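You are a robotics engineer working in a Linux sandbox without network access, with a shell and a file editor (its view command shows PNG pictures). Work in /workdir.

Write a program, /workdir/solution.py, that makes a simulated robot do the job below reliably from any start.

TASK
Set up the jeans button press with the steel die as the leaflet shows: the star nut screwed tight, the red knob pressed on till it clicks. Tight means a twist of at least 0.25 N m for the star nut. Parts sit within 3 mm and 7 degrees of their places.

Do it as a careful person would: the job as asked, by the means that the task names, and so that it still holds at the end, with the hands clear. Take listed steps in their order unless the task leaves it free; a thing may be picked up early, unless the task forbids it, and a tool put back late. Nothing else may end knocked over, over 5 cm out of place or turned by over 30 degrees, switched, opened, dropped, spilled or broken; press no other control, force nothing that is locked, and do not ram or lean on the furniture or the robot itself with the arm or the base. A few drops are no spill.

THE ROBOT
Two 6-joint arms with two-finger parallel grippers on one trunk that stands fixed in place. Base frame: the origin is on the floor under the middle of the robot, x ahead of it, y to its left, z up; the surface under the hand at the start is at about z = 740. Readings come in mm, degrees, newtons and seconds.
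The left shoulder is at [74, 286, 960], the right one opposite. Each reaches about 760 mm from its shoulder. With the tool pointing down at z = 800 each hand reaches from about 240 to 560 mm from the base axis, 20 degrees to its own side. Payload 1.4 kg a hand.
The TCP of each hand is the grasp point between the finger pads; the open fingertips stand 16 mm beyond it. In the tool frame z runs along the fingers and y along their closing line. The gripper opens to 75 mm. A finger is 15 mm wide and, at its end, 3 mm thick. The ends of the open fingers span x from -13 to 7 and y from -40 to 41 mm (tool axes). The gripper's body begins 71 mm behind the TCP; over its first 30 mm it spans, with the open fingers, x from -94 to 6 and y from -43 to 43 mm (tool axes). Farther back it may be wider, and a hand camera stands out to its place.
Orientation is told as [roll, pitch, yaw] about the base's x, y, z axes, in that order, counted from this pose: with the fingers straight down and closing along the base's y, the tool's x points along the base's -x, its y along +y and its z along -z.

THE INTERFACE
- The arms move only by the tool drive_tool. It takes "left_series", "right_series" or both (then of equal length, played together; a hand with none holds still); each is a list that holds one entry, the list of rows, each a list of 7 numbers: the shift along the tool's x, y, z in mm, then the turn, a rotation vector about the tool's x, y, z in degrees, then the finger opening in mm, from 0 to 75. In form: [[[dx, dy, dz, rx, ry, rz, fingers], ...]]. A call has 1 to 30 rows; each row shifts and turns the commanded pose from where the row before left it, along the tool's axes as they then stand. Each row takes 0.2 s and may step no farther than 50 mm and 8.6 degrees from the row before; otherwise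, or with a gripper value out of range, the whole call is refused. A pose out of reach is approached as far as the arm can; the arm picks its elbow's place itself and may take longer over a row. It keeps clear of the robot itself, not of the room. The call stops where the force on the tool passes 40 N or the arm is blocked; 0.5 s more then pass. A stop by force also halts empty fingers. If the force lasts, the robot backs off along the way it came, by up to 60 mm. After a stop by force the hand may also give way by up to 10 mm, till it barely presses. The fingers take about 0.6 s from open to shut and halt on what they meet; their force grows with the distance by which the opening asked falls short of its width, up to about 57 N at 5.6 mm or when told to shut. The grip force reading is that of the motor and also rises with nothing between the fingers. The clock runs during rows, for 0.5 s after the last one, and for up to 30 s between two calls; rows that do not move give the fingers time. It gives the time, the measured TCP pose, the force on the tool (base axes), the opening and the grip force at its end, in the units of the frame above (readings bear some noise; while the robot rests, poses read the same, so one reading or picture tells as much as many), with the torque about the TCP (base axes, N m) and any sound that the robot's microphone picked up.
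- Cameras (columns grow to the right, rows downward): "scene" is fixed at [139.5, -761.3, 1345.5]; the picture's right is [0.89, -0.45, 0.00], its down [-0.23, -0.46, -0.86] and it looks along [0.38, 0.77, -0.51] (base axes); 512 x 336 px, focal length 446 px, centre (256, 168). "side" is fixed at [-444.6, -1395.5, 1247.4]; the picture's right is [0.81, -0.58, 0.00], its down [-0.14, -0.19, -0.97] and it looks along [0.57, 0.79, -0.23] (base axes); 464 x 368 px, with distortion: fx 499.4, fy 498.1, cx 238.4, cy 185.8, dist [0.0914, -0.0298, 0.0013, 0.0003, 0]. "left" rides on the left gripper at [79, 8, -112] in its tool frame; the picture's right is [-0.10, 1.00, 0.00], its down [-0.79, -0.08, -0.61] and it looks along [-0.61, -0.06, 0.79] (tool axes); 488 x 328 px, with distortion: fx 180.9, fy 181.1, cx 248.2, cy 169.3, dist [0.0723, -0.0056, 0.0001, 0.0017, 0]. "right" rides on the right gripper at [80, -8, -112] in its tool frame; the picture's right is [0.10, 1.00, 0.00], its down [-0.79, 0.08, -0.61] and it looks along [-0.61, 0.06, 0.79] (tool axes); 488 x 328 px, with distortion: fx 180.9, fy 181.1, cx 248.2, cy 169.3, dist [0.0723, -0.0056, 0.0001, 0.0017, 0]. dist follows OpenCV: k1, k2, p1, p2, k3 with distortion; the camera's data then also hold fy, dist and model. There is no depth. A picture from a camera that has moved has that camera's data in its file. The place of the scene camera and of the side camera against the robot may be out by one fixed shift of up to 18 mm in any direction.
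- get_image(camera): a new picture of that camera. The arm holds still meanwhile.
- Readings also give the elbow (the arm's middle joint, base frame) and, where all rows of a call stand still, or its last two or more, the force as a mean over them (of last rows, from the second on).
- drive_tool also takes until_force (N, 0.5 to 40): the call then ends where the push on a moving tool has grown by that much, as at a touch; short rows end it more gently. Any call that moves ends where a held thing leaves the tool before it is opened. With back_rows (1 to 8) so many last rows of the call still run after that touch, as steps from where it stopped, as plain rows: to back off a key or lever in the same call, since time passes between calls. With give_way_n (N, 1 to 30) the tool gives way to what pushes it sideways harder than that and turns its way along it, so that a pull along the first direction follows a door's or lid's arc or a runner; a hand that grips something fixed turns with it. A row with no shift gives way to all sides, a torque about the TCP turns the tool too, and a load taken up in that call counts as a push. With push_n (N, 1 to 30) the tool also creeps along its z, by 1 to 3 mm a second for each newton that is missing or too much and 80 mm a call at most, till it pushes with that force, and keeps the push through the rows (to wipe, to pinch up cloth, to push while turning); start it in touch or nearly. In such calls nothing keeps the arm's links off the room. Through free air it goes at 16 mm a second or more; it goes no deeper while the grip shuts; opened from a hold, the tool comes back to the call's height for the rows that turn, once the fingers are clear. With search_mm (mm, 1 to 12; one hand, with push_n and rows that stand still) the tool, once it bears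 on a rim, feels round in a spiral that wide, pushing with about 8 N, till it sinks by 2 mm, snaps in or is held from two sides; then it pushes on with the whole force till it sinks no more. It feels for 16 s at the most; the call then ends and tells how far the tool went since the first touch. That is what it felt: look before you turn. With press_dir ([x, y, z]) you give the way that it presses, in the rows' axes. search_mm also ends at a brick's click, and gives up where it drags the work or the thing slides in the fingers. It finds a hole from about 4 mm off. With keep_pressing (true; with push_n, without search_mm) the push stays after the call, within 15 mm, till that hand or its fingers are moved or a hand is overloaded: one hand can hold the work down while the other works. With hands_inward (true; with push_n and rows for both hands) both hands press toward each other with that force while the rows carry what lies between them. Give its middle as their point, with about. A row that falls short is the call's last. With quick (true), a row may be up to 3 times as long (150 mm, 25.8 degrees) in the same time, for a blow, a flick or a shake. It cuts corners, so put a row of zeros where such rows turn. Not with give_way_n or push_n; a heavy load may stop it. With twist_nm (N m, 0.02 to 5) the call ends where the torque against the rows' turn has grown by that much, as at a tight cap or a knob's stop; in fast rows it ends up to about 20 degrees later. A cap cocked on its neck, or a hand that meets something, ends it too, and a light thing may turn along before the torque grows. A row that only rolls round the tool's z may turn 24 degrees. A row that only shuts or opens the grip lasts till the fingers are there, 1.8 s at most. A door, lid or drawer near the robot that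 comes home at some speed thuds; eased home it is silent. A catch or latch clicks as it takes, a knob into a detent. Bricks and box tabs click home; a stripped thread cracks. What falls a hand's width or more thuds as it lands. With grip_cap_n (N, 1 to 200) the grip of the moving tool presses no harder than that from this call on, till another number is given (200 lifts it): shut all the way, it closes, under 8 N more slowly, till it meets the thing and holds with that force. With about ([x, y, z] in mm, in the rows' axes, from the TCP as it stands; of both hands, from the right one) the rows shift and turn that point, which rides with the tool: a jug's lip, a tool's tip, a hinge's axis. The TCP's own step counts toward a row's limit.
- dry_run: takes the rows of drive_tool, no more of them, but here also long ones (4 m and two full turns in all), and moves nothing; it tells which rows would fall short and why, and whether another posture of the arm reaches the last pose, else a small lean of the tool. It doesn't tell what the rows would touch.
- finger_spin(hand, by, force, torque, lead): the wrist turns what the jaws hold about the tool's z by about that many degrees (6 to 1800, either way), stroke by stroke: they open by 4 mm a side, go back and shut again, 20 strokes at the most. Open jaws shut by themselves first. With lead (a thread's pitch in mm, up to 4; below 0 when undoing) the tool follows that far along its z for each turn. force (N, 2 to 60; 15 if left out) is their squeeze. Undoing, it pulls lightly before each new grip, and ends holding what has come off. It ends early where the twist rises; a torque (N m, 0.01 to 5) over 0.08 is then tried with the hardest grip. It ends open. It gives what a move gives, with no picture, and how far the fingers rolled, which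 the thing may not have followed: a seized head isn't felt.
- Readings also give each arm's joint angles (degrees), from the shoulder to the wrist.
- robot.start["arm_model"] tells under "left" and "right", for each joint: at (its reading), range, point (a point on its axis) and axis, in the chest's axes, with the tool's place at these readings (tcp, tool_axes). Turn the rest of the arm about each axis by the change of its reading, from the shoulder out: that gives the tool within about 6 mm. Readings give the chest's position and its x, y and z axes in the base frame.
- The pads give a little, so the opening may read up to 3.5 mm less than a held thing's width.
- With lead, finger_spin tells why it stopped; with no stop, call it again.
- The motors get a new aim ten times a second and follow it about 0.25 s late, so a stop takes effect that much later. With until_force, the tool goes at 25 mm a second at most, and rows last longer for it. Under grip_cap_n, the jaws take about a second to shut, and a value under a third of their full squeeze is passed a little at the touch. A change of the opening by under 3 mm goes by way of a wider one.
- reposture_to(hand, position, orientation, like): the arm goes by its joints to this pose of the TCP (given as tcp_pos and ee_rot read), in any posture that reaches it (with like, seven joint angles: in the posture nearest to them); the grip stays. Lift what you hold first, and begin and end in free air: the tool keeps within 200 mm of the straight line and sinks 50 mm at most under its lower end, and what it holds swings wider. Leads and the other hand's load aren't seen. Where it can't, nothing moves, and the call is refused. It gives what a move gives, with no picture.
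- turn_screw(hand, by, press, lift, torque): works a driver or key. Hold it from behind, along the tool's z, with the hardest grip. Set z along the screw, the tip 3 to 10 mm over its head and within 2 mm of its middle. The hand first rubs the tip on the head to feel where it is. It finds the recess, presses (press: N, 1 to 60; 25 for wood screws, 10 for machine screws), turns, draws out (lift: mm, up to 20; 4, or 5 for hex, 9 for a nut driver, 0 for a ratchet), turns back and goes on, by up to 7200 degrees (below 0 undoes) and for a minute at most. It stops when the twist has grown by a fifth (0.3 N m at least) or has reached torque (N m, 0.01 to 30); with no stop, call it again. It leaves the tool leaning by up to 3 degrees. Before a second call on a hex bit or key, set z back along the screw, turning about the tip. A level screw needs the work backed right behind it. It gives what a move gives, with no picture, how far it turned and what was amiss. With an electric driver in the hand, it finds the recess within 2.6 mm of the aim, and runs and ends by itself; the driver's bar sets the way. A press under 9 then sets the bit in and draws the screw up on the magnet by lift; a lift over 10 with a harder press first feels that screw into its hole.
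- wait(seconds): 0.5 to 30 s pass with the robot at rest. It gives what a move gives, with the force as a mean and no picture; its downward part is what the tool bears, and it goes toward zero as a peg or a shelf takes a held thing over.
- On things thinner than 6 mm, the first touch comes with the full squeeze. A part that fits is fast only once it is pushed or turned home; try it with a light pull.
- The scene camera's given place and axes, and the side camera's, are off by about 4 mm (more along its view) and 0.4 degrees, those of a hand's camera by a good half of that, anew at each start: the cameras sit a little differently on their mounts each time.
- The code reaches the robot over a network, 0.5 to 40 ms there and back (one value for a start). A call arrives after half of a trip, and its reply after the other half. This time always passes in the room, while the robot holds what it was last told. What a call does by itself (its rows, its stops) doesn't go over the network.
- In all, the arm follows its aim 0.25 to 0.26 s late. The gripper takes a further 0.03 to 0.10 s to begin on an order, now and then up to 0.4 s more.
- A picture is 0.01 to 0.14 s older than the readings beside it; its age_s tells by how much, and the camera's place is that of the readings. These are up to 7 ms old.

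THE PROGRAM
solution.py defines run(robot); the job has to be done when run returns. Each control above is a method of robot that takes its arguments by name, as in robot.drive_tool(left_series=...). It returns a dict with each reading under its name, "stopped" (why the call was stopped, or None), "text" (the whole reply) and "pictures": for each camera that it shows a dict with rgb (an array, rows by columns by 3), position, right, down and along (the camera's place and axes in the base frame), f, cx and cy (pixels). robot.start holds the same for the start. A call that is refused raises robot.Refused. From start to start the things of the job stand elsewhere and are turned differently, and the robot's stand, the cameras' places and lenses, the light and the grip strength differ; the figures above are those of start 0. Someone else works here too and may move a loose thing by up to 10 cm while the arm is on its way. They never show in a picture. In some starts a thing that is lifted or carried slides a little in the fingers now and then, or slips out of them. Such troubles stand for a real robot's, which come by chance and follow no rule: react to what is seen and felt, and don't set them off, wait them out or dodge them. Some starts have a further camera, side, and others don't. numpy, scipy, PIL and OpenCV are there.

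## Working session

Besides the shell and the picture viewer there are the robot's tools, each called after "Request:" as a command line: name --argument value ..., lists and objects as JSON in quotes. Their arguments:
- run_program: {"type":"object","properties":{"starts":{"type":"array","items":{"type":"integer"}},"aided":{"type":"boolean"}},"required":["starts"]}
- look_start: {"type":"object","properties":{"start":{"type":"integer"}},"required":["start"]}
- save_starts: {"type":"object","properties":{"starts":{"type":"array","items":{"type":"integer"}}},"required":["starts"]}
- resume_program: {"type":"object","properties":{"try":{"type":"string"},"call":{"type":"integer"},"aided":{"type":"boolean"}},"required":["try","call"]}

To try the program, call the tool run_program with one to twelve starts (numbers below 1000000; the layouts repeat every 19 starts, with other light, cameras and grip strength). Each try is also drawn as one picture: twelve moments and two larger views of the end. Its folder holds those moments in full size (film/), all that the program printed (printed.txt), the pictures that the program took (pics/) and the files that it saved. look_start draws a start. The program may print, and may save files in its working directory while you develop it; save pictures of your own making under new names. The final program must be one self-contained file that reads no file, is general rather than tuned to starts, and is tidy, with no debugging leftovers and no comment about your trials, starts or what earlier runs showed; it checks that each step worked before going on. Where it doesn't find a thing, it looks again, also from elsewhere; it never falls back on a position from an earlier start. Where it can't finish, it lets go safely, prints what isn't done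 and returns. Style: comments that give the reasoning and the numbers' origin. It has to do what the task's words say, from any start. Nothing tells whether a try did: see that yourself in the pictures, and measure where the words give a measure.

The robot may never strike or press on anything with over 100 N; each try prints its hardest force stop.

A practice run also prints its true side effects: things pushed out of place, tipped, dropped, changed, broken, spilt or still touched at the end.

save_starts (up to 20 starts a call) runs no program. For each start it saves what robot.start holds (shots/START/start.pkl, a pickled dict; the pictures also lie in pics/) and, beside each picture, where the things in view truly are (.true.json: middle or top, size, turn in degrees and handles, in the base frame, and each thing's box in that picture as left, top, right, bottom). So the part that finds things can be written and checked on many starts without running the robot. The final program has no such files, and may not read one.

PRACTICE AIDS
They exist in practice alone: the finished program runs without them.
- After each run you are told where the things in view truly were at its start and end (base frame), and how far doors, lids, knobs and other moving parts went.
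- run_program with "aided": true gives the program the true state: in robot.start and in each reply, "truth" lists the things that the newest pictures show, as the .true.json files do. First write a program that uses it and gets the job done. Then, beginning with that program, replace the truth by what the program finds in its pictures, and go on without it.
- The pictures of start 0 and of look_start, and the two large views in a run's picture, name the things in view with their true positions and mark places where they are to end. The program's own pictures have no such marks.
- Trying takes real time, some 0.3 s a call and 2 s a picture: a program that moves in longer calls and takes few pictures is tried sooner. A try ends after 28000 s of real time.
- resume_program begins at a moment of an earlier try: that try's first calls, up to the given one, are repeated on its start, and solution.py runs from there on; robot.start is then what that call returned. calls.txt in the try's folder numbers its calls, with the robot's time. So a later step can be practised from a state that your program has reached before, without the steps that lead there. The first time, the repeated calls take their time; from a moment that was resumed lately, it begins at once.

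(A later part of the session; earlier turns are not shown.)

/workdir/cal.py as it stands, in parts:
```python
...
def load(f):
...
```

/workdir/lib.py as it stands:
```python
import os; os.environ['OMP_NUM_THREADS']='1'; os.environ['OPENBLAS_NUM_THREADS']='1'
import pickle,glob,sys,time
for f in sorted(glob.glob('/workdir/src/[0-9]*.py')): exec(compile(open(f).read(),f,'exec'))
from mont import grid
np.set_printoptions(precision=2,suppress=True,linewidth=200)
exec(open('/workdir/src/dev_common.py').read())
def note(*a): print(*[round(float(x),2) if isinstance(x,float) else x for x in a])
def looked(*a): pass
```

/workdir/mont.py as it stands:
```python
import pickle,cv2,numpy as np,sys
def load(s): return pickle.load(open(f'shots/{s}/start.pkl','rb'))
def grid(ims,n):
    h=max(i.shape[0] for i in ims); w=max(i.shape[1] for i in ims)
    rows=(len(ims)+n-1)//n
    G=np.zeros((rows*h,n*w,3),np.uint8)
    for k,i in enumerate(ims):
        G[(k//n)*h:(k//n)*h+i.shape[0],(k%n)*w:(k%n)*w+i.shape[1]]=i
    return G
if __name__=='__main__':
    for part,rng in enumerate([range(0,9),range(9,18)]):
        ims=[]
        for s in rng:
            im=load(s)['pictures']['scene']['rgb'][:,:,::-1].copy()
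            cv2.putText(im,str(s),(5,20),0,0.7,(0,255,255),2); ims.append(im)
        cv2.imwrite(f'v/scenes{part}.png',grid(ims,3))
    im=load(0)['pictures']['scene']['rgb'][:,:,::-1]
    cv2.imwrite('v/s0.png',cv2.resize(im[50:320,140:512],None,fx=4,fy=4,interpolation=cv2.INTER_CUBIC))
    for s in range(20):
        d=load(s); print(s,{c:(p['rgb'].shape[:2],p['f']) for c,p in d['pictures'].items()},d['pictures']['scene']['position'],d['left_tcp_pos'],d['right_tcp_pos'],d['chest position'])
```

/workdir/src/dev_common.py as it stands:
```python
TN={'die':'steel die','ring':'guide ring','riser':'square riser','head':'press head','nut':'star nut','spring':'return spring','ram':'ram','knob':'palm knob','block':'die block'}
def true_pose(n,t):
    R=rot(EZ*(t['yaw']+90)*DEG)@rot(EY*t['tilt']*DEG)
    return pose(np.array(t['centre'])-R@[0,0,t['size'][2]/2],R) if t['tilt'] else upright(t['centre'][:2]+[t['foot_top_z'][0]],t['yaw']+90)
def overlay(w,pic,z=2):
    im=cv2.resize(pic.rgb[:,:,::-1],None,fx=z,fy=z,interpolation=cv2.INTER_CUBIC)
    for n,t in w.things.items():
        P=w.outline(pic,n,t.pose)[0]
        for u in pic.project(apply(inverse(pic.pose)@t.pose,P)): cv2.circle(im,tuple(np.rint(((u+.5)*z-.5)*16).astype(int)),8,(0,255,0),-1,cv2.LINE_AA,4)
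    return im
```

Request:
run_program --starts '[8,14]' --aided true

```text
start 8: the program ran to its end; ended at 426 s after 417 calls; force stops 0; side effects: none; picture: runs/006_start8/film.png
truly, at the start (base frame, mm): steel die middle [469.0, -226.0, 753.0], turned 140.0 degrees; guide ring middle [477.0, 110.0, 749.0], turned -89.0 degrees; square riser middle [448.0, 186.0, 765.0], turned -39.0 degrees; press head middle [367.0, -43.0, 754.0], turned -178.0 degrees; return spring middle [299.0, -38.0, 754.0], turned -78.0 degrees; ram middle [422.0, -239.0, 783.0], turned 102.0 degrees; star nut middle [345.0, -191.0, 750.0], turned 56.0 degrees; palm knob middle [476.0, -92.0, 756.0], turned 170.0 degrees; eyelet die middle [480.0, -165.0, 771.0], turned -90.0 degrees; die block middle [480.0, -165.0, 755.0], turned -90.0 degrees; yellow t-shirt middle [406.0, -387.0, 761.0], its own corners (two of the hem, then the upper outer ends) [[339.0, -349.0, 742.0], [456.0, -472.0, 742.0], [464.0, -439.0, 780.0], [356.0, -282.0, 741.0]], the middle of its top edge [503.0, -406.0, 744.0], 24% lying open
truly, at the end (base frame, mm): steel die middle [465.0, -20.0, 761.0], turned -165.0 degrees; guide ring middle [466.0, -20.0, 769.0], turned -90.0 degrees; square riser middle [541.0, -20.0, 785.0], turned -90.0 degrees; press head middle [503.0, -20.0, 823.0], turned -90.0 degrees; return spring middle [465.0, -21.0, 845.0], turned -106.0 degrees; ram middle [464.0, -20.0, 838.0], turned 117.0 degrees; star nut middle [345.0, -191.0, 750.0], turned 56.0 degrees; palm knob middle [463.0, -20.0, 888.0], turned 104.0 degrees; eyelet die middle [480.0, -165.0, 771.0], turned -90.0 degrees; die block middle [480.0, -165.0, 755.0], turned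 -90.0 degrees; leaflet middle [706.0, -37.0, 873.0], turned -89.0 degrees; yellow t-shirt middle [406.0, -387.0, 761.0], its own corners (two of the hem, then the upper outer ends) [[339.0, -349.0, 742.0], [456.0, -472.0, 742.0], [464.0, -439.0, 780.0], [356.0, -282.0, 741.0]], the middle of its top edge [503.0, -406.0, 744.0], 24% lying open
[901.0, 935.0], 0)
[383]   look right base:0.80 head:0.24 block:0.90 riser:0.68 ring:0.71 spring:0.38 ram:0.61 knob:0.53
[384]   look left base:0.83 head:0.49 block:0.91 nut:0.52 spring:0.30 ram:0.59 knob:0.59
[384] in hand [ 0.87 -0.07 -0.64  0.14  1.59 -0.49] [-0.3   0.74 -7.24  0.51 -0.35 -0.01]
[384]     [464.43 -20.   906.79] ([464.0, -20.0, 906.0], 104.0, 3, [889.0, 924.0], 0)
[391]   look right base:0.82 head:0.24 block:0.90 riser:0.68 ring:0.68 spring:0.41 ram:0.69 knob:0.50
[392]   look left base:0.80 head:0.50 block:0.91 nut:0.53 spring:0.31 ram:0.62 knob:0.50
[392] in hand [ 0.98 -0.04 -0.75  0.05  1.86 -0.51] [ 0.69 -0.68 -4.62  0.11 -0.29 -0.06]
[392]     [463.41 -18.7  904.18] ([463.0, -19.0, 904.0], 104.0, 3, [886.0, 922.0], 0)
[399] down [ -0.44   0.15 -11.95   0.03   0.02   0.04] F [0. 0. 0.] lag [-2.14  2.31  1.45]
[400] down [ -0.03   0.25 -11.07   0.11   0.06   0.06] F [0.7 0.9 1.3] lag [-1.79  2.03 -0.65]
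[401] down [-0.12  0.24 -9.    0.06  0.15  0.05] F [-0.6  0.4  0.7] lag [-1.92  2.24 -1.56]
[402] down [-0.56 -0.39 -8.24 -0.11  0.27 -0.01] F [-0.1  0.1  2.2] lag [-2.41  1.84 -3.76]
[403] down [ 0.59  0.65 -4.53  0.06  0.14  0.04] F [-0.9  0.3  2.4] lag [-1.79  2.44 -3.07]
[404] down [ 0.64  0.29 -2.87 -0.1   0.27 -0.07] F [ 0.4 -0.7  0.4] lag [-1.52  3.08 -4.38]
[405] down [ 0.83  0.46 -1.08 -0.03  0.31  0.04] F [-0.6 -1.5  2. ] lag [-1.03  2.78 -5.58]
[406] down [ 0.76 -0.01  0.31 -0.15  0.35 -0.06] F [ 0.6 -0.2  2.5] lag [-1.33  2.7  -7.18]
[407]   TEXT None | heard: snap
[407] down [ 0.95  0.56  1.59 -0.08  0.4   0.01] F [0.2 0.3 3.9] lag [-1.04  3.1  -8.89]
[408] down [ 0.99  0.52  1.77 -0.13  0.48 -0.07] F [ 0.  -0.5  5.4] lag [ -1.34   3.61 -11.7 ]
[409] down [ 0.96  0.59  2.05 -0.18  0.56 -0.03] F [0.2 0.3 6.9] lag [ -1.13   3.41 -14.41]
[410] down [ 0.8   0.65  2.07 -0.38  0.91  0.01] F [-1.  -0.6  7.4] lag [ -0.91   3.22 -17.34]
[411]   look right base:0.84 head:0.23 block:0.92 riser:0.76 ring:0.74 spring:0.33 ram:0.74 knob:0.56
[412]   look left base:0.80 head:0.51 block:0.90 nut:0.54 spring:0.31 ram:0.82 knob:0.54
[412] seated [ 0.63  0.68  1.32 -0.17  0.84  0.13] ([463.0, -21.0, 888.0], 104.0, 4, [870.0, 906.0], 0)
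[416]   look right base:0.79 head:0.22 block:0.89 riser:0.74 knob:0.63 ring:0.56 spring:0.49 ram:0.89
[417]   look left base:0.83 head:0.52 block:0.90 knob:0.64 nut:0.56 spring:0.33 ram:0.76
[417] left [ 1.05  0.57  1.05  1.9  -0.98  0.22] ([463.0, -20.0, 888.0], 104.0, 2, [871.0, 905.0], 0)
cpu 16 calls 417

start 14: the program ran to its end; ended at 417 s after 363 calls; force stops 0; side effects: none; picture: runs/006_start14/film.png
truly, at the start (base frame, mm): steel die middle [339.0, -128.0, 753.0], turned -116.0 degrees; guide ring middle [557.0, -21.0, 749.0], turned 114.0 degrees; square riser middle [397.0, 210.0, 765.0], turned -40.0 degrees; press head middle [411.0, 127.0, 754.0], turned -111.0 degrees; return spring middle [511.0, 149.0, 754.0], turned 54.0 degrees; ram middle [353.0, -188.0, 783.0], turned 173.0 degrees; star nut middle [270.0, 27.0, 750.0], turned -133.0 degrees; palm knob middle [245.0, -119.0, 756.0], turned 14.0 degrees; eyelet die middle [436.0, -103.0, 771.0], turned -92.0 degrees; die block middle [436.0, -103.0, 755.0], turned -92.0 degrees; yellow t-shirt middle [356.0, -337.0, 761.0], its own corners (two of the hem, then the upper outer ends) [[289.0, -299.0, 742.0], [406.0, -422.0, 742.0], [414.0, -389.0, 780.0], [306.0, -232.0, 741.0]], the middle of its top edge [453.0, -356.0, 744.0], 24% lying open; leaflet middle [704.0, 62.0, 873.0], turned -86.0 degrees
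truly, at the end (base frame, mm): steel die middle [415.0, 30.0, 761.0], turned -90.0 degrees; guide ring middle [563.0, -74.0, 749.0], turned 115.0 degrees; square riser middle [491.0, 30.0, 785.0], turned 0.0 degrees; press head middle [453.0, 30.0, 823.0], turned -90.0 degrees; return spring middle [415.0, 30.0, 845.0], turned 45.0 degrees; ram middle [415.0, 30.0, 838.0], turned -165.0 degrees; star nut middle [270.0, 27.0, 750.0], turned -133.0 degrees; palm knob middle [414.0, 30.0, 888.0], turned 46.0 degrees; eyelet die middle [436.0, -103.0, 771.0], turned -93.0 degrees; die block middle [436.0, -103.0, 755.0], turned -93.0 degrees; leaflet middle [704.0, 62.0, 873.0], turned -86.0 degrees; yellow t-shirt middle [356.0, -337.0, 761.0], its own corners (two of the hem, then the upper outer ends) [[289.0, -299.0, 742.0], [406.0, -422.0, 742.0], [414.0, -389.0, 780.0], [306.0, -232.0, 741.0]], the middle of its top edge [453.0, -356.0, 744.0], 24% lying open
 knob:0.58
[335] in hand [ 0.23 -0.06 -0.07 -0.05  1.08  0.34] [-0.54 -0.02 -3.42 -0.17 -0.28  0.17]
[335]     [414.57  30.74 900.57] ([415.0, 30.0, 900.0], 45.0, 2, [883.0, 918.0], 0)
[342] down [ -0.92   0.33 -14.79   0.25   0.27  -0.11] F [0. 0. 0.] lag [ 0.94 -2.13  3.44]
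[343] down [ -0.09  -0.1  -13.11   0.07   0.14  -0.04] F [-0.2 -0.9 -0.6] lag [ 0.97 -2.18  2.12]
[344] down [ -0.76   0.86 -12.3    0.25   0.26  -0.01] F [ 0.1 -0.9 -0.2] lag [ 0.3  -1.36 -0.05]
[345] down [ -0.36   0.76 -10.83   0.35   0.43  -0.01] F [ 1.5 -1.9  1.6] lag [ 0.18 -0.79 -1.56]
[346] down [ -0.51   0.83 -10.54   0.35   0.43  -0.1 ] F [ 3.3 -2.1  4. ] lag [-0.31 -0.18 -4.26]
[347] down [ -0.41   0.81 -10.38   0.73   0.89  -0.04] F [ 1.4 -1.7  4.2] lag [-0.5   0.16 -7.05]
[348] down [ -0.4    0.72 -10.1    0.78   0.98  -0.07] F [ 2.5 -1.7  4.7] lag [-0.63  0.91 -9.75]
[349] down [-0.39  0.87 -9.92  1.06  1.28 -0.08] F [0.2 0.1 4.7] lag [ -1.04   1.18 -12.54]
[350] down [-0.57  0.73 -9.77  1.3   1.7  -0.03] F [ 0.6 -1.   6.5] lag [ -1.54   1.36 -15.35]
[351] down [-0.65  0.73 -9.68  1.35  1.79 -0.01] F [ 1.6 -2.3  8.1] lag [ -2.09   1.84 -18.25]
[352]   TEXT stopped in row 3 (left hand): it sank and bears again, or is held from two sides; the commanded pose is now the measured one | the left tool went since the first touch: [-4.1, 4.2, -9.8] / heard: snap / stopped in row 3 (left hand): it sank and bears again, or is held from two sides; the commanded pose is now the measured one
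[352] search [ 3.07 -2.04 -1.    2.59  3.01  0.25] [ 0.7 -0.6  0.4]
[353] down [ 3.13 -2.1  -0.6   2.59  3.01  0.24] F [ 1.3 -1.9  2.3] lag [-0.42  0.58 -2.6 ]
[354] down [ 3.12 -2.14 -0.21  2.64  3.1   0.25] F [ 1.7 -2.4  4.6] lag [-0.42  0.48 -5.2 ]
[355] down [ 2.99 -2.21 -0.02  2.68  3.18  0.26] F [ 2.1 -1.8  5.5] lag [-0.52  0.37 -8.  ]
[356] down [ 2.75 -2.19  0.27  2.73  3.27  0.26] F [ 1.7 -2.   7.1] lag [ -0.72   0.37 -10.7 ]
[357]   look left base:0.60 head:0.33 block:0.93 riser:0.57 ring:0.08 ram:0.55 die:0.29 knob:0.35
[358]   look right base:0.68 head:0.69 nut:0.69 spring:0.33 ram:0.16 knob:0.51
[358] seated [ 2.15 -1.9  -0.73  2.69  3.36  0.19] ([411.0, 33.0, 888.0], 45.0, 6, [869.0, 906.0], 0)
[362]   look left base:0.63 head:0.27 block:0.91 riser:0.49 knob:0.46 ring:0.02 ram:0.54 die:0.51
[363]   look right base:0.69 head:0.72 knob:0.54 nut:0.68 spring:0.56 ram:0.55
[363] left [ 0.83  0.31 -0.82  1.03  0.35  0.13] ([414.0, 30.0, 888.0], 46.0, 1, [871.0, 905.0], 0)
cpu 16 calls 363
```

```bash
cd /workdir; grep -v "look\|in hand" runs/006_start8/printed.txt | cut -c1-150 | awk '/=====/{print;next} /down/{if(NR%1==0)print;next} {print}' | head -135
```

```text
[25] ===== die
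[25] plan die 2.64
[37] grasp miss [ 0.55 -0.02  0.71] right 10 [  9.86  44.59  91.09  35.45  86.61 -11.16]
[38] opening 20.5 60.1
[39] force [-0.7  0.9 -2.4] 20.5
[42] watch 330.0 [ 0.38 -0.66 -0.64] 7.59
[44]     [465.12 -21.22 788.91] ([464.0, -22.0, 789.0], -165.0, 1, [775.0, 802.0], 0)
[47]     [466.78 -20.21 781.74] ([466.0, -21.0, 781.0], -165.0, 1, [768.0, 795.0], 0)
[52]     [465.28 -18.64 776.91] ([465.0, -19.0, 777.0], -165.0, 2, [763.0, 790.0], 0)
[57] down [ -0.17  -0.2  -14.91   0.09  -0.1   -0.03] F [0. 0. 0.] lag [-1.17 -0.85  0.34]
[58] down [ 0.22 -0.   -8.5   0.08  0.22  0.09] F [1.3 1.7 0.1] lag [-0.46 -1.31  3.81]
[59] down [ 0.44  0.18 -7.22  0.09  0.22  0.04] F [1.5 1.5 0.6] lag [-0.29 -0.81  2.11]
[60] down [ 0.22  0.07 -5.56  0.02  0.34  0.09] F [1.  0.1 0.5] lag [-0.45 -0.25  0.79]
[61] down [ 0.18  0.07 -2.29 -0.05  0.47  0.12] F [-0.5 -0.4  1.2] lag [ 0.12 -1.05 -1.47]
[62] down [ 0.08  0.3  -0.59  0.05  0.44  0.11] F [-0.7 -1.1  2.5] lag [-0.09 -0.74 -2.76]
[63] down [ 0.13 -0.   -0.38  0.03  0.35  0.15] F [-1.3 -0.3  2.4] lag [-0.29 -0.74 -5.55]
[64] down [-0.1   0.14 -0.3   0.06  0.45  0.19] F [-0.9 -0.3  4. ] lag [-0.39 -0.74 -8.46]
[65] down [-0.08 -0.12 -0.2   0.04  0.35  0.08] F [-2.2 -1.4  4.4] lag [ -0.39  -1.04 -11.35]
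[66] down [-0.48 -0.12 -0.01  0.06  0.45  0.21] F [-1.9 -1.1  5.1] lag [ -0.68  -1.14 -14.15]
[67] down [-0.2  -0.25  0.19  0.06  0.45  0.13] F [-2.9 -2.3  6.5] lag [ -0.29  -1.44 -16.95]
[68] down [-0.19 -0.26  0.29  0.06  0.45  0.19] F [-2.8 -2.   6.4] lag [ -0.49  -1.14 -19.85]
[69] down [-0.09 -0.46  0.38 -0.03  0.47  0.17] F [-0.3  0.5  9. ] lag [ -0.49  -1.13 -22.76]
[71] seated [-0.29 -0.61 -0.47 -0.23  0.57  0.11] ([465.0, -20.0, 761.0], -165.0, 2, [748.0, 775.0], 0)
[76] left [ 0.04 -0.6   0.36 -1.03  0.43  0.08] ([465.0, -20.0, 761.0], -165.0, 0, [748.0, 774.0], 0)
[76] ===== ring
[76] plan ring 1.75
[88] grasp miss [-0.05  0.12  0.64] left 20 [23.11 47.72 89.27 26.32 86.84 -2.19]
[89] opening 30.7 60.2
[90] force [ 0.   1.  -1.9] 30.7
[93] watch 260.0 [ 0.64  0.64 -0.42] 4.26
[95]     [465.4  -16.59 796.23] ([465.0, -17.0, 796.0], -90.0, 1, [787.0, 805.0], 0)
[98]     [467.68 -19.9  790.67] ([467.0, -21.0, 790.0], -90.0, 0, [781.0, 800.0], 0)
[106]     [464.72 -20.48 784.3 ] ([464.0, -21.0, 784.0], -90.0, 0, [775.0, 793.0], 0)
[112] down [  0.49  -0.44 -15.8   -0.05  -0.09  -0.04] F [0. 0. 0.] lag [ 2.08 -0.15  4.85]
[113] down [ -0.16   0.11 -15.3    0.12   0.05  -0.02] F [-0.1  0.2  0.9] lag [ 1.88 -0.02  2.41]
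[114] down [  0.37  -0.34 -12.86   0.12   0.05  -0.07] F [-0.6  0.4  1.4] lag [ 2.53 -0.05  1.9 ]
[115] down [ -0.05  -0.3  -12.06   0.21   0.23  -0.13] F [-1.   0.4  2. ] lag [ 2.23 -0.65 -0.25]
[116] down [ 0.05 -0.45 -9.05  0.16  0.14 -0.14] F [-1.7  2.1  0.2] lag [ 2.27 -1.02 -0.22]
[117] down [-0.47 -0.09 -6.86  0.16  0.14 -0.15] F [-2.7  1.3  0.4] lag [ 1.8  -1.01 -1.01]
[118] down [-0.59 -0.12 -0.58  0.16  0.15 -0.2 ] F [-0.6  0.8  0.7] lag [ 1.96 -0.67 -1.55]
[119] down [-0.6  -0.09 -0.49  0.16  0.15 -0.14] F [-0.1  0.2  3.2] lag [ 2.16 -0.36 -4.45]
[120] down [-0.64 -0.16 -0.44  0.21  0.24 -0.23] F [0.7 0.3 4.1] lag [ 2.07 -0.57 -7.38]
[121] down [-0.64 -0.16 -0.34  0.21  0.24 -0.23] F [-0.4 -0.5  6. ] lag [  2.06  -0.57 -10.28]
[122] down [-0.7  -0.19 -0.29  0.25  0.33 -0.24] F [-0.4  0.2  6.5] lag [  2.07  -0.57 -13.21]
[123] down [-0.78 -0.21 -0.24  0.29  0.41 -0.23] F [-2.3  1.5  8. ] lag [  1.97  -0.67 -16.13]
[125] seated [-0.72  0.27 -0.31  0.36  0.49 -0.16] ([466.0, -20.0, 769.0], -90.0, 0, [760.0, 778.0], 0)
[130] left [-1.3   0.47 -0.6   0.22  3.   -0.19] ([466.0, -20.0, 769.0], -90.0, 0, [760.0, 778.0], 0)
[130] ===== riser
[130] plan riser 2.46
[146] grasp miss [-0.7   0.42 -0.25] right 40 [50.39 63.91 57.53 18.99 87.73 -0.93]
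[147] opening 31.9 59.9
[148] force [ 0.1 -0.8 -3.5] 31.9
[151] watch 260.0 [ 0.23 -0.88 -0.42] 3.22
[153]     [531.14 -24.01 871.96] ([531.0, -24.0, 872.0], -89.0, 3, [846.0, 898.0], 0)
[157]     [541.63 -18.5  879.18] ([541.0, -18.0, 879.0], -90.0, 0, [854.0, 904.0], 0)
[165]     [541.08 -21.49 865.5 ] ([541.0, -22.0, 865.0], -90.0, 1, [840.0, 891.0], 0)
[172] down [  0.98   0.33 -80.     0.01  -0.08   0.15] F [0. 0. 0.] lag [ 7.78  5.11 21.77]
[173] down [  0.78  -0.18 -80.32  -0.06  -0.08   0.07] F [ 0.4 -1.1  0.8] lag [ 8.27  5.08 18.47]
[174] down [ -0.19  -0.93 -80.47  -0.22   0.11   0.07] F [0.6 0.5 1.4] lag [ 7.71  4.94 15.37]
[175] down [  0.92  -0.14 -77.22  -0.14   0.02   0.02] F [2.3 0.2 1.2] lag [ 8.53  5.01 15.66]
[176] down [ -0.4   -0.81 -76.49  -0.3    0.31   0.08] F [0.6 0.2 1.8] lag [ 8.08  4.5  13.45]
[177] down [ -0.7   -0.95 -74.63  -0.38   0.41   0.14] F [ 0.3 -0.2  3. ] lag [ 7.65  3.56 12.35]
[178] down [ -0.7   -0.95 -74.43  -0.38   0.41   0.14] F [2.  1.5 4.2] lag [7.09 2.8  9.55]
[179] down [ -0.38  -0.61 -74.13  -0.53   0.7   -0.02] F [1.  0.3 4.9] lag [6.93 2.75 6.92]
[180] down [ -0.48  -0.41 -74.04  -0.53   0.7   -0.02] F [1.9 1.3 6.6] lag [6.53 2.46 4.02]
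[181] down [ -0.42  -0.34 -74.05  -0.77   1.09  -0.08] F [1.5 1.9 5.9] lag [6.65 2.15 1.08]
[182] down [ -0.69  -0.07 -73.87  -0.69   1.19  -0.11] F [0.8 0.7 8.1] lag [ 6.12  2.08 -1.73]
[183]   TEXT stopped in row 3 (right hand): it sank and bears again, or is held from two sides; the commanded pose is now the measured one | the right
[183] search [  0.57  -0.45 -50.75  -1.07   1.08  -0.36] [0.7 0.4 2.4]
[184] down [  0.57  -0.44 -50.45  -1.07   1.08  -0.36] F [0.8 0.5 3.5] lag [-0.56 -0.06 -2.7 ]
[185] down [  0.28  -0.59 -48.57  -1.14   1.18  -0.32] F [0.1 1.1 9.3] lag [ -0.76  -0.15 -12.8 ]
[186]   TEXT stopped in row 3 (right hand): it sank and bears again, or is held from two sides; the commanded pose is now the measured one | the right
[186] search [ -0.12   0.46 -43.72  -1.15   1.4    0.23] [2.3 1.2 0.4]
[187] down [ -0.37   0.22 -42.52  -1.15   1.39   0.18] F [1.5 1.7 8.7] lag [ -0.5    0.21 -10.79]
[188]   TEXT stopped in row 3 (right hand): it sank and bears again, or is held from two sides; the commanded pose is now the measured one | the right
[188] search [-1.57  0.52  0.89 -0.85  1.98  0.03] [0.8 1.2 2.7]
[189] down [-1.52  0.71  1.67 -0.93  2.08  0.15] F [0.5 0.4 6.5] lag [  0.1    0.3  -11.21]
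[190] down [-1.46  0.48  2.07 -0.93  2.08  0.16] F [-1.  -0.5  8.5] lag [  0.19   0.   -13.81]
[192] seated [-1.34 -0.08  0.55 -0.89  2.02  0.1 ] ([541.0, -20.0, 785.0], -90.0, 1, [760.0, 811.0], 0)
[197] left [-0.77 -0.2   1.83 -0.04  1.68 -0.58] ([541.0, -20.0, 785.0], -90.0, 0, [760.0, 810.0], 0)
[197] ===== head
[197] plan head 1.94
[211] grasp miss [-0.48  0.67 -0.56] left 30 [ 41.99  44.38  96.49  20.43  67.14 -38.65]
[212] opening 35.9 59.9
[213] force [-0.2 -2.  -4.6] 35.9
[216] watch 260.0 [-0.23  0.88 -0.42] 4.03
[218]     [493.72 -14.79 864.92] ([493.0, -16.0, 865.0], -90.0, 3, [848.0, 882.0], 0)
[221]     [503.12 -19.89 866.19] ([503.0, -21.0, 866.0], -90.0, 0, [852.0, 880.0], 0)
[229]     [503.63 -19.64 855.09] ([504.0, -21.0, 856.0], -90.0, 0, [842.0, 870.0], 0)
[236] down [  0.86  -1.03 -26.87  -0.19  -0.31  -0.05] F [0. 0. 0.] lag [ 8.71 -7.93 14.15]
[237] down [  0.33  -0.91 -27.1   -0.19  -0.22  -0.13] F [-2.   3.2 -0.5] lag [ 9.32 -8.04 10.94]
[238] down [ -0.09  -0.3  -25.55  -0.01  -0.12  -0.16] F [-1.   1.6  0.2] lag [ 9.29 -8.09  9.52]
[239] down [ -0.76   0.25 -25.32   0.07   0.08  -0.14] F [-0.8  1.6  0.4] lag [ 8.74 -7.65  6.78]
[240] down [ -0.18  -0.01 -24.8    0.15   0.18  -0.1 ] F [-0.2  1.   2.5] lag [ 8.73 -7.76  4.33]
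[241] down [ -0.1    0.19 -24.63   0.15   0.28  -0.1 ] F [-1.4  2.5  3.2] lag [ 8.7  -7.57  1.51]
[242] down [  0.08   0.4  -24.47   0.15   0.37  -0.11] F [-2.   2.5  3.5] lag [ 8.83 -7.21 -1.31]
[243] down [ -0.11   0.3  -24.4    0.14   0.47  -0.08] F [-1.8  2.1  5.3] lag [ 8.6  -7.2  -4.24]
[244] down [ -0.2    0.12 -24.19   0.22   0.67  -0.17] F [-1.4  1.9  5.4] lag [ 8.64 -6.97 -6.99]
[245] down [ -0.42  -0.22 -24.01   0.13   0.76  -0.22] F [0.5 1.1 6. ] lag [ 8.28 -7.18 -9.81]
[246] down [ -0.47  -0.48 -23.56  -0.05   0.95  -0.22] F [-1.3  0.9  7.9] lag [  7.96  -7.55 -12.34]
[247]   TEXT stopped in row 3 (left hand): it sank and bears again, or is held from two sides; the commanded pose is now the measured one | the left t
[247] search [ 0.38 -0.48  0.5  -0.31  0.83 -0.17] [-0.9  2.2  2.1]
[248] down [ 0.38 -0.28  0.81 -0.31  0.83 -0.17] F [-1.5  3.2  3.2] lag [-0.38 -0.19 -2.69]
[249] down [ 0.26 -0.05  0.87 -0.22  0.93 -0.13] F [-2.9  3.5  4.3] lag [-0.47  0.01 -5.63]
[250] down [ 0.23 -0.05  0.84 -0.23  1.03 -0.13] F [-1.7  3.2  5.1] lag [-0.46  0.01 -8.65]
[251] down [ 0.33  0.15  0.84 -0.23  1.03 -0.13] F [-1.5  1.9  6.2] lag [ -0.35   0.21 -11.64]
[252] down [ 0.22 -0.03  1.01 -0.23  1.13 -0.13] F [-1.3  2.3  8.5] lag [ -0.45   0.   -14.47]
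[254] seated [-0.41  0.39  0.7  -0.14  1.13 -0.16] ([503.0, -20.0, 824.0], -90.0, 1, [808.0, 839.0], 0)
[259] left [-0.77  0.38  0.68  0.39  1.73 -0.23] ([503.0, -20.0, 823.0], -90.0, 1, [808.0, 839.0], 0)
[259] ===== spring
[259] plan spring 0.59
[269] grasp miss [0.1  0.48 1.15] right 15 [ 47.03  30.44 117.12  18.47  89.83   3.92]
[270] opening 17.0 60.7
[271] force [ 0.9 -0.3 -0.3] 17.0
[274] watch 260.0 [ 0.45 -0.78 -0.42] 3.36
[276]     [464.49 -18.3  871.03] ([464.0, -19.0, 870.0], -104.0, 0, [856.0, 884.0], 0)
[280]     [466.25 -19.96 858.13] ([466.0, -20.0, 858.0], -105.0, 0, [844.0, 872.0], 0)
[288]     [466.44 -21.31 854.97] ([466.0, -22.0, 854.0], -105.0, 0, [840.0, 868.0], 0)
[293] down [  0.11   0.04 -10.66  -0.01  -0.05  -0.1 ] F [0. 0. 0.] lag [-0.88  2.49 -1.73]
[294] down [ 0.73  0.4  -8.66 -0.01 -0.05 -0.14] F [2.9 2.  0.3] lag [-0.39  3.13 -2.74]
[295] down [-0.    0.01 -6.36 -0.03  0.04 -0.14] F [ 1.1  1.8 -0.5] lag [-0.52  3.06 -3.44]
[296] down [ 0.75  0.33 -4.14 -0.01 -0.06 -0.1 ] F [ 1.   1.  -0.6] lag [ 0.37  3.09 -4.23]
[297] down [-0.41 -0.48 -3.77 -0.18  0.2  -0.17] F [ 0.5  1.5 -0.7] lag [-0.31  2.96 -6.85]
[298] down [-0.49 -0.55 -3.56 -0.18  0.2  -0.16] F [0.8 1.8 1.1] lag [-0.64  2.37 -9.65]
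[299] down [-0.27 -0.69 -3.37 -0.3   0.27 -0.15] F [2.3 1.7 4.3] lag [ -1.13   2.34 -12.47]
[300] down [-0.15 -0.52 -3.03 -0.5   0.62 -0.13] F [0.8 1.3 4.6] lag [ -0.83   1.71 -15.11]
[301] down [-0.19 -0.55 -2.83 -0.5   0.62 -0.12] F [3.4 3.4 6.3] lag [ -0.95   1.2  -17.91]
[302] down [-0.32 -0.52 -2.74 -0.53  0.72 -0.1 ] F [4.7 3.8 7.4] lag [ -1.09   0.66 -20.82]
[304] seated [-0.7  -0.42 -3.67 -0.41  0.85 -0.12] ([466.0, -20.0, 845.0], -104.0, 0, [831.0, 860.0], 0)
[309] left [ 0.84 -0.66 -5.46 -0.73  1.69  0.01] ([464.0, -20.0, 845.0], -105.0, 1, [831.0, 860.0], 0)
[309] ===== ram
[309] plan ram 0.72
[316] grasp miss [0.66 0.46 0.79] right 20 [  8.4   22.7  116.85  21.53  86.57  -5.24]
[317] opening 23.0 59.7
[318] force [ 0.2 -0.1 -1.3] 23.0
```

View /workdir/runs/006_start8/film.png

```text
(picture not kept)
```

```bash
cd /workdir; cat > t5.py <<'E'
from lib import *
for f in sorted(glob.glob('runs/006*/log.pkl')):
    L=pickle.load(open(f,'rb')); cur=None; out=[]; free=[]
    for i,l in enumerate(L):
        if l['call']!='drive_tool': continue
        h=[k for k in l['kw'] if k.endswith('series')][0][:-7]; rows=l['kw'][h+'_series'][0]
        if rows[-1][6]==0:
            if cur is None: cur=[]; out.append((i,l[h+'_opening'],cur))
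            if not any(rows[-1][:6]) and len(cur)>3: cur.append(None)
            if None not in cur: cur.append(l[h+'_force'][2])
        else:
            free.append(l[h+'_force'])
            if len(rows)==1 and not any(rows[0][:6]): cur=None
    print(np.mean(free,0),np.std(free,0))
    for i,o,c in out: c=[x for x in c[1:] if x is not None]; print(i,o,round(np.mean(c),1),c)
E
python3 t5.py; grep -v "look\|in hand" runs/006_start8/printed.txt | cut -c1-110 | sed -n '136,165p'; grep -v "look\|in hand" runs/006_start14/printed.txt | cut -c1-110 | awk '/===== riser/,/===== spring/' | grep "down\|search\|====" | awk 'NR%2==1'
```

```text
[0.07 0.32 0.28] [2.58 1.74 1.7 ]
33 20.2 -0.5 [-2.2, 0.7, 0.2, 0.0, -1.1, -1.4, -0.5, -0.6, 0.7]
80 0.0 0.1 [-1.5, 2.1, 0.2, -0.1, 0.7, 0.9, -0.3, -0.2, -0.2, -0.6]
124 31.5 -2.6 [-3.6, -3.4, -2.1, -3.5, -2.3, -1.7, -3.5, -2.3, -1.4, -2.1]
174 35.8 -2.3 [-3.4, -2.4, -1.6, -1.7, -2.8, -2.4, -2.1, -2.1, -2.2, -1.5, -2.2, -3.4]
224 16.8 -0.5 [-1.1, -0.7, 0.1, 0.6, -0.4, -1.5, 0.5, -0.2, -0.6, -0.3, -0.9, -0.7, -1.1, -1.6, 0.3]
273 22.5 -1.0 [-1.9, -3.8, 1.0, -0.3, 0.1, -2.5, -1.6, 0.6, -1.1, -0.7, -1.0]
323 37.2 -0.7 [-0.6, -1.6, -1.4, 0.2, -0.8, 0.2, -0.9, -0.1, -0.6, -1.2]
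[-0.35 -0.1   0.15] [3.13 2.17 1.21]
38 20.5 -0.4 [-2.4, 0.6, -0.1, 0.0, -0.7, -0.2, 0.0, -0.1, -0.5, -1.0]
89 30.7 -0.8 [-1.9, 0.0, -0.2, 0.5, -0.4, 0.2, -1.1, -0.8, -1.6, -1.5, -1.2, -0.4, -1.6, -0.9]
147 31.9 -2.7 [-3.5, -3.8, -3.8, -0.9, -1.0, -2.1, -3.5, -3.5, -1.9, -2.6, -1.4, -3.0, -2.2, -4.0, -2.9, -2.6]
212 35.9 -2.7 [-4.6, -4.0, -2.4, -3.0, -5.2, -2.1, -1.1, -2.2, -4.3, -2.6, -1.9, -1.1, -2.0, -1.5, -2.7]
270 17.0 -0.4 [-0.3, -1.8, 1.4, -1.7, -0.9, -1.2, 0.3, 0.8, -0.1, 1.1, -1.6, -0.5, 1.0, -1.7]
317 23.0 -0.2 [-1.3, -1.1, -0.2, -0.9, 0.5, -1.6, -0.1, 0.9, -1.4, 0.3, -1.8, 1.7, 2.2]
373 37.7 -0.3 [-0.6, 0.3, 0.4, -0.2, 0.3, -0.1, 0.1, -2.2, 0.2, -0.5, -1.2, 0.6, 0.1, -1.4, -0.2, -0.3, 0.4]
[321] watch 260.0 [ 0.45 -0.78 -0.42] 3.16
[323]     [467.78 -23.24 914.52] ([467.0, -24.0, 914.0], 119.0, 1, [870.0, 957.0], 0)
[327]     [466.18 -18.05 908.47] ([465.0, -19.0, 907.0], 119.0, 0, [864.0, 951.0], 0)
[332]     [467.16 -20.21 904.39] ([466.0, -21.0, 903.0], 119.0, 0, [860.0, 947.0], 0)
[339] down [  0.36   0.2  -63.99   0.16  -0.18  -0.08] F [0. 0. 0.] lag [1.1  2.36 2.86]
[340] down [  0.77   0.48 -60.57   0.26  -0.35  -0.  ] F [-0.8  0.2  0. ] lag [1.46 2.83 3.27]
[341] down [  0.8    0.54 -57.19   0.21  -0.26  -0.03] F [-1.2 -1.2 -0.9] lag [2.07 3.54 3.66]
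[342] down [ -0.55  -0.3  -56.93   0.05  -0.01  -0.08] F [-1.3 -2.  -1.1] lag [1.93 2.98 0.95]
[343] down [ -0.22  -0.07 -54.22   0.1   -0.1   -0.04] F [-0.4 -1.6 -0.4] lag [1.87 2.65 0.66]
[344] down [  0.3    0.38 -40.92   0.15  -0.18  -0.01] F [-0.1 -0.7 -0.7] lag [2.42 2.84 1.96]
[345] down [  0.82   0.87 -28.33   0.15  -0.18   0.08] F [-2.  -0.6 -1. ] lag [2.87 3.42 2.55]
[346] down [  0.15   0.53 -21.16   0.05  -0.01   0.09] F [-1.6 -1.3 -0.2] lag [ 2.46  3.16 -2.27]
[347] down [ 0.28  0.27 -9.39 -0.13  0.11  0.02] F [-2.1 -1.6 -0.2] lag [ 2.62  3.34 -2.48]
[348] down [ 0.37 -0.06 -1.79 -0.13  0.11 -0.02] F [-2.9 -1.7  1.8] lag [ 2.99  2.58 -4.27]
[349] down [ 0.36 -0.08 -1.59 -0.13  0.11 -0.08] F [-1.6 -1.1  1.3] lag [ 2.68  2.99 -7.07]
[350] down [ 0.32 -0.08 -1.39 -0.13  0.11  0.01] F [-0.4 -0.1  5. ] lag [ 2.58  3.09 -9.87]
[351] down [ 0.33 -0.09 -1.19 -0.13  0.11 -0.03] F [-1.3 -0.5  5.3] lag [  2.38   3.39 -12.68]
[352] down [ 0.22 -0.14 -1.01 -0.18  0.2  -0.03] F [0.2 0.8 6.3] lag [  2.39   3.39 -15.49]
[353] down [ 0.08 -0.18 -0.84 -0.29  0.37 -0.05] F [-1.1 -0.9  9. ] lag [  2.4    3.6  -18.31]
[355] seated [-0.1  -0.45 -1.36 -0.21  0.46 -0.02] ([465.0, -20.0, 838.0], 119.0, 0, [795.0, 881.0], 0)
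[360] left [ 1.27  0.09 -2.87  0.15  0.98  0.04] ([464.0, -20.0, 838.0], 117.0, 2, [795.0, 882.0], 0)
[360] ===== knob
[360] plan knob 2.07
[372] grasp miss [ 0.14  1.02 -0.14] right 30 [ 19.87  50.01  82.64  40.24  59.15 -75.23]
[373] opening 37.7 60.5
[374] force [ 1.1  0.7 -0.6] 37.7
[377] watch 260.0 [ 0.45 -0.78 -0.42] 3.16
[379]     [463.52 -22.98 918.26] ([463.0, -23.0, 918.0], 104.0, 1, [901.0, 935.0], 0)
[384]     [464.43 -20.   906.79] ([464.0, -20.0, 906.0], 104.0, 3, [889.0, 924.0], 0)
[392]     [463.41 -18.7  904.18] ([463.0, -19.0, 904.0], 104.0, 3, [886.0, 922.0], 0)
[114] ===== riser
[144] down [  1.45  -0.34 -75.35  -0.1   -0.16   0.12] F [-0.7  0.4  1.2] lag [ 5.89 -3.67 10.69]
[146] down [  0.5    0.33 -72.23   0.09  -0.06   0.13] F [-1.1 -1.   1. ] lag [ 5.66 -3.17  7.81]
[148] down [  0.33  -0.04 -57.96   0.1    0.03   0.1 ] F [-2.   0.2 -0.2] lag [ 6.09 -3.07  7.09]
[150] down [  0.31  -0.18 -35.08   0.19   0.13   0.13] F [-2.1  0.3 -0.2] lag [ 6.17 -3.23  5.98]
[152] down [  0.02  -0.19 -11.29   0.28   0.22   0.15] F [-0.5 -0.1  0.6] lag [ 6.03 -3.19  5.77]
[154] down [-0.07 -0.21  0.1   0.38  0.33  0.07] F [-1.9  0.2  2.3] lag [ 6.06 -3.22  2.88]
[156] down [-0.02 -0.26  0.3   0.38  0.33  0.04] F [-0.1 -1.3  5.5] lag [ 6.25 -3.03 -2.92]
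[158] down [-0.26 -0.32  0.49  0.38  0.42  0.11] F [ 0.8 -1.9  8. ] lag [ 6.25 -2.83 -8.72]
[195] down [ -0.32   0.13 -30.41  -0.16   0.02  -0.01] F [0. 0. 0.] lag [ 2.97 -2.33  7.28]
[197] down [ -0.5    0.37 -26.06  -0.06   0.13   0.  ] F [ 0.9 -0.4  2. ] lag [ 2.82 -2.28  5.69]
[199] down [ -0.07   0.07 -20.61  -0.06   0.13   0.01] F [ 0.9 -0.6  1.5] lag [ 3.06 -2.59  5.18]
[201] down [-0.24 -0.12 -6.67 -0.06  0.24 -0.06] F [0.6 0.6 1.7] lag [ 3.22 -2.2   4.17]
[203] down [-0.21  0.07  0.92  0.04  0.34  0.02] F [-0.9  1.6  2.7] lag [ 2.99 -2.49  2.1 ]
[205] down [-0.41 -0.01  1.2   0.04  0.44 -0.03] F [ 1.2 -0.6  5.3] lag [ 3.08 -2.2  -3.61]
[207] down [-0.47  0.04  1.68  0.04  0.54 -0.03] F [ 0.3 -0.1  6.9] lag [ 3.08 -2.11 -9.11]
[215] ===== spring
```

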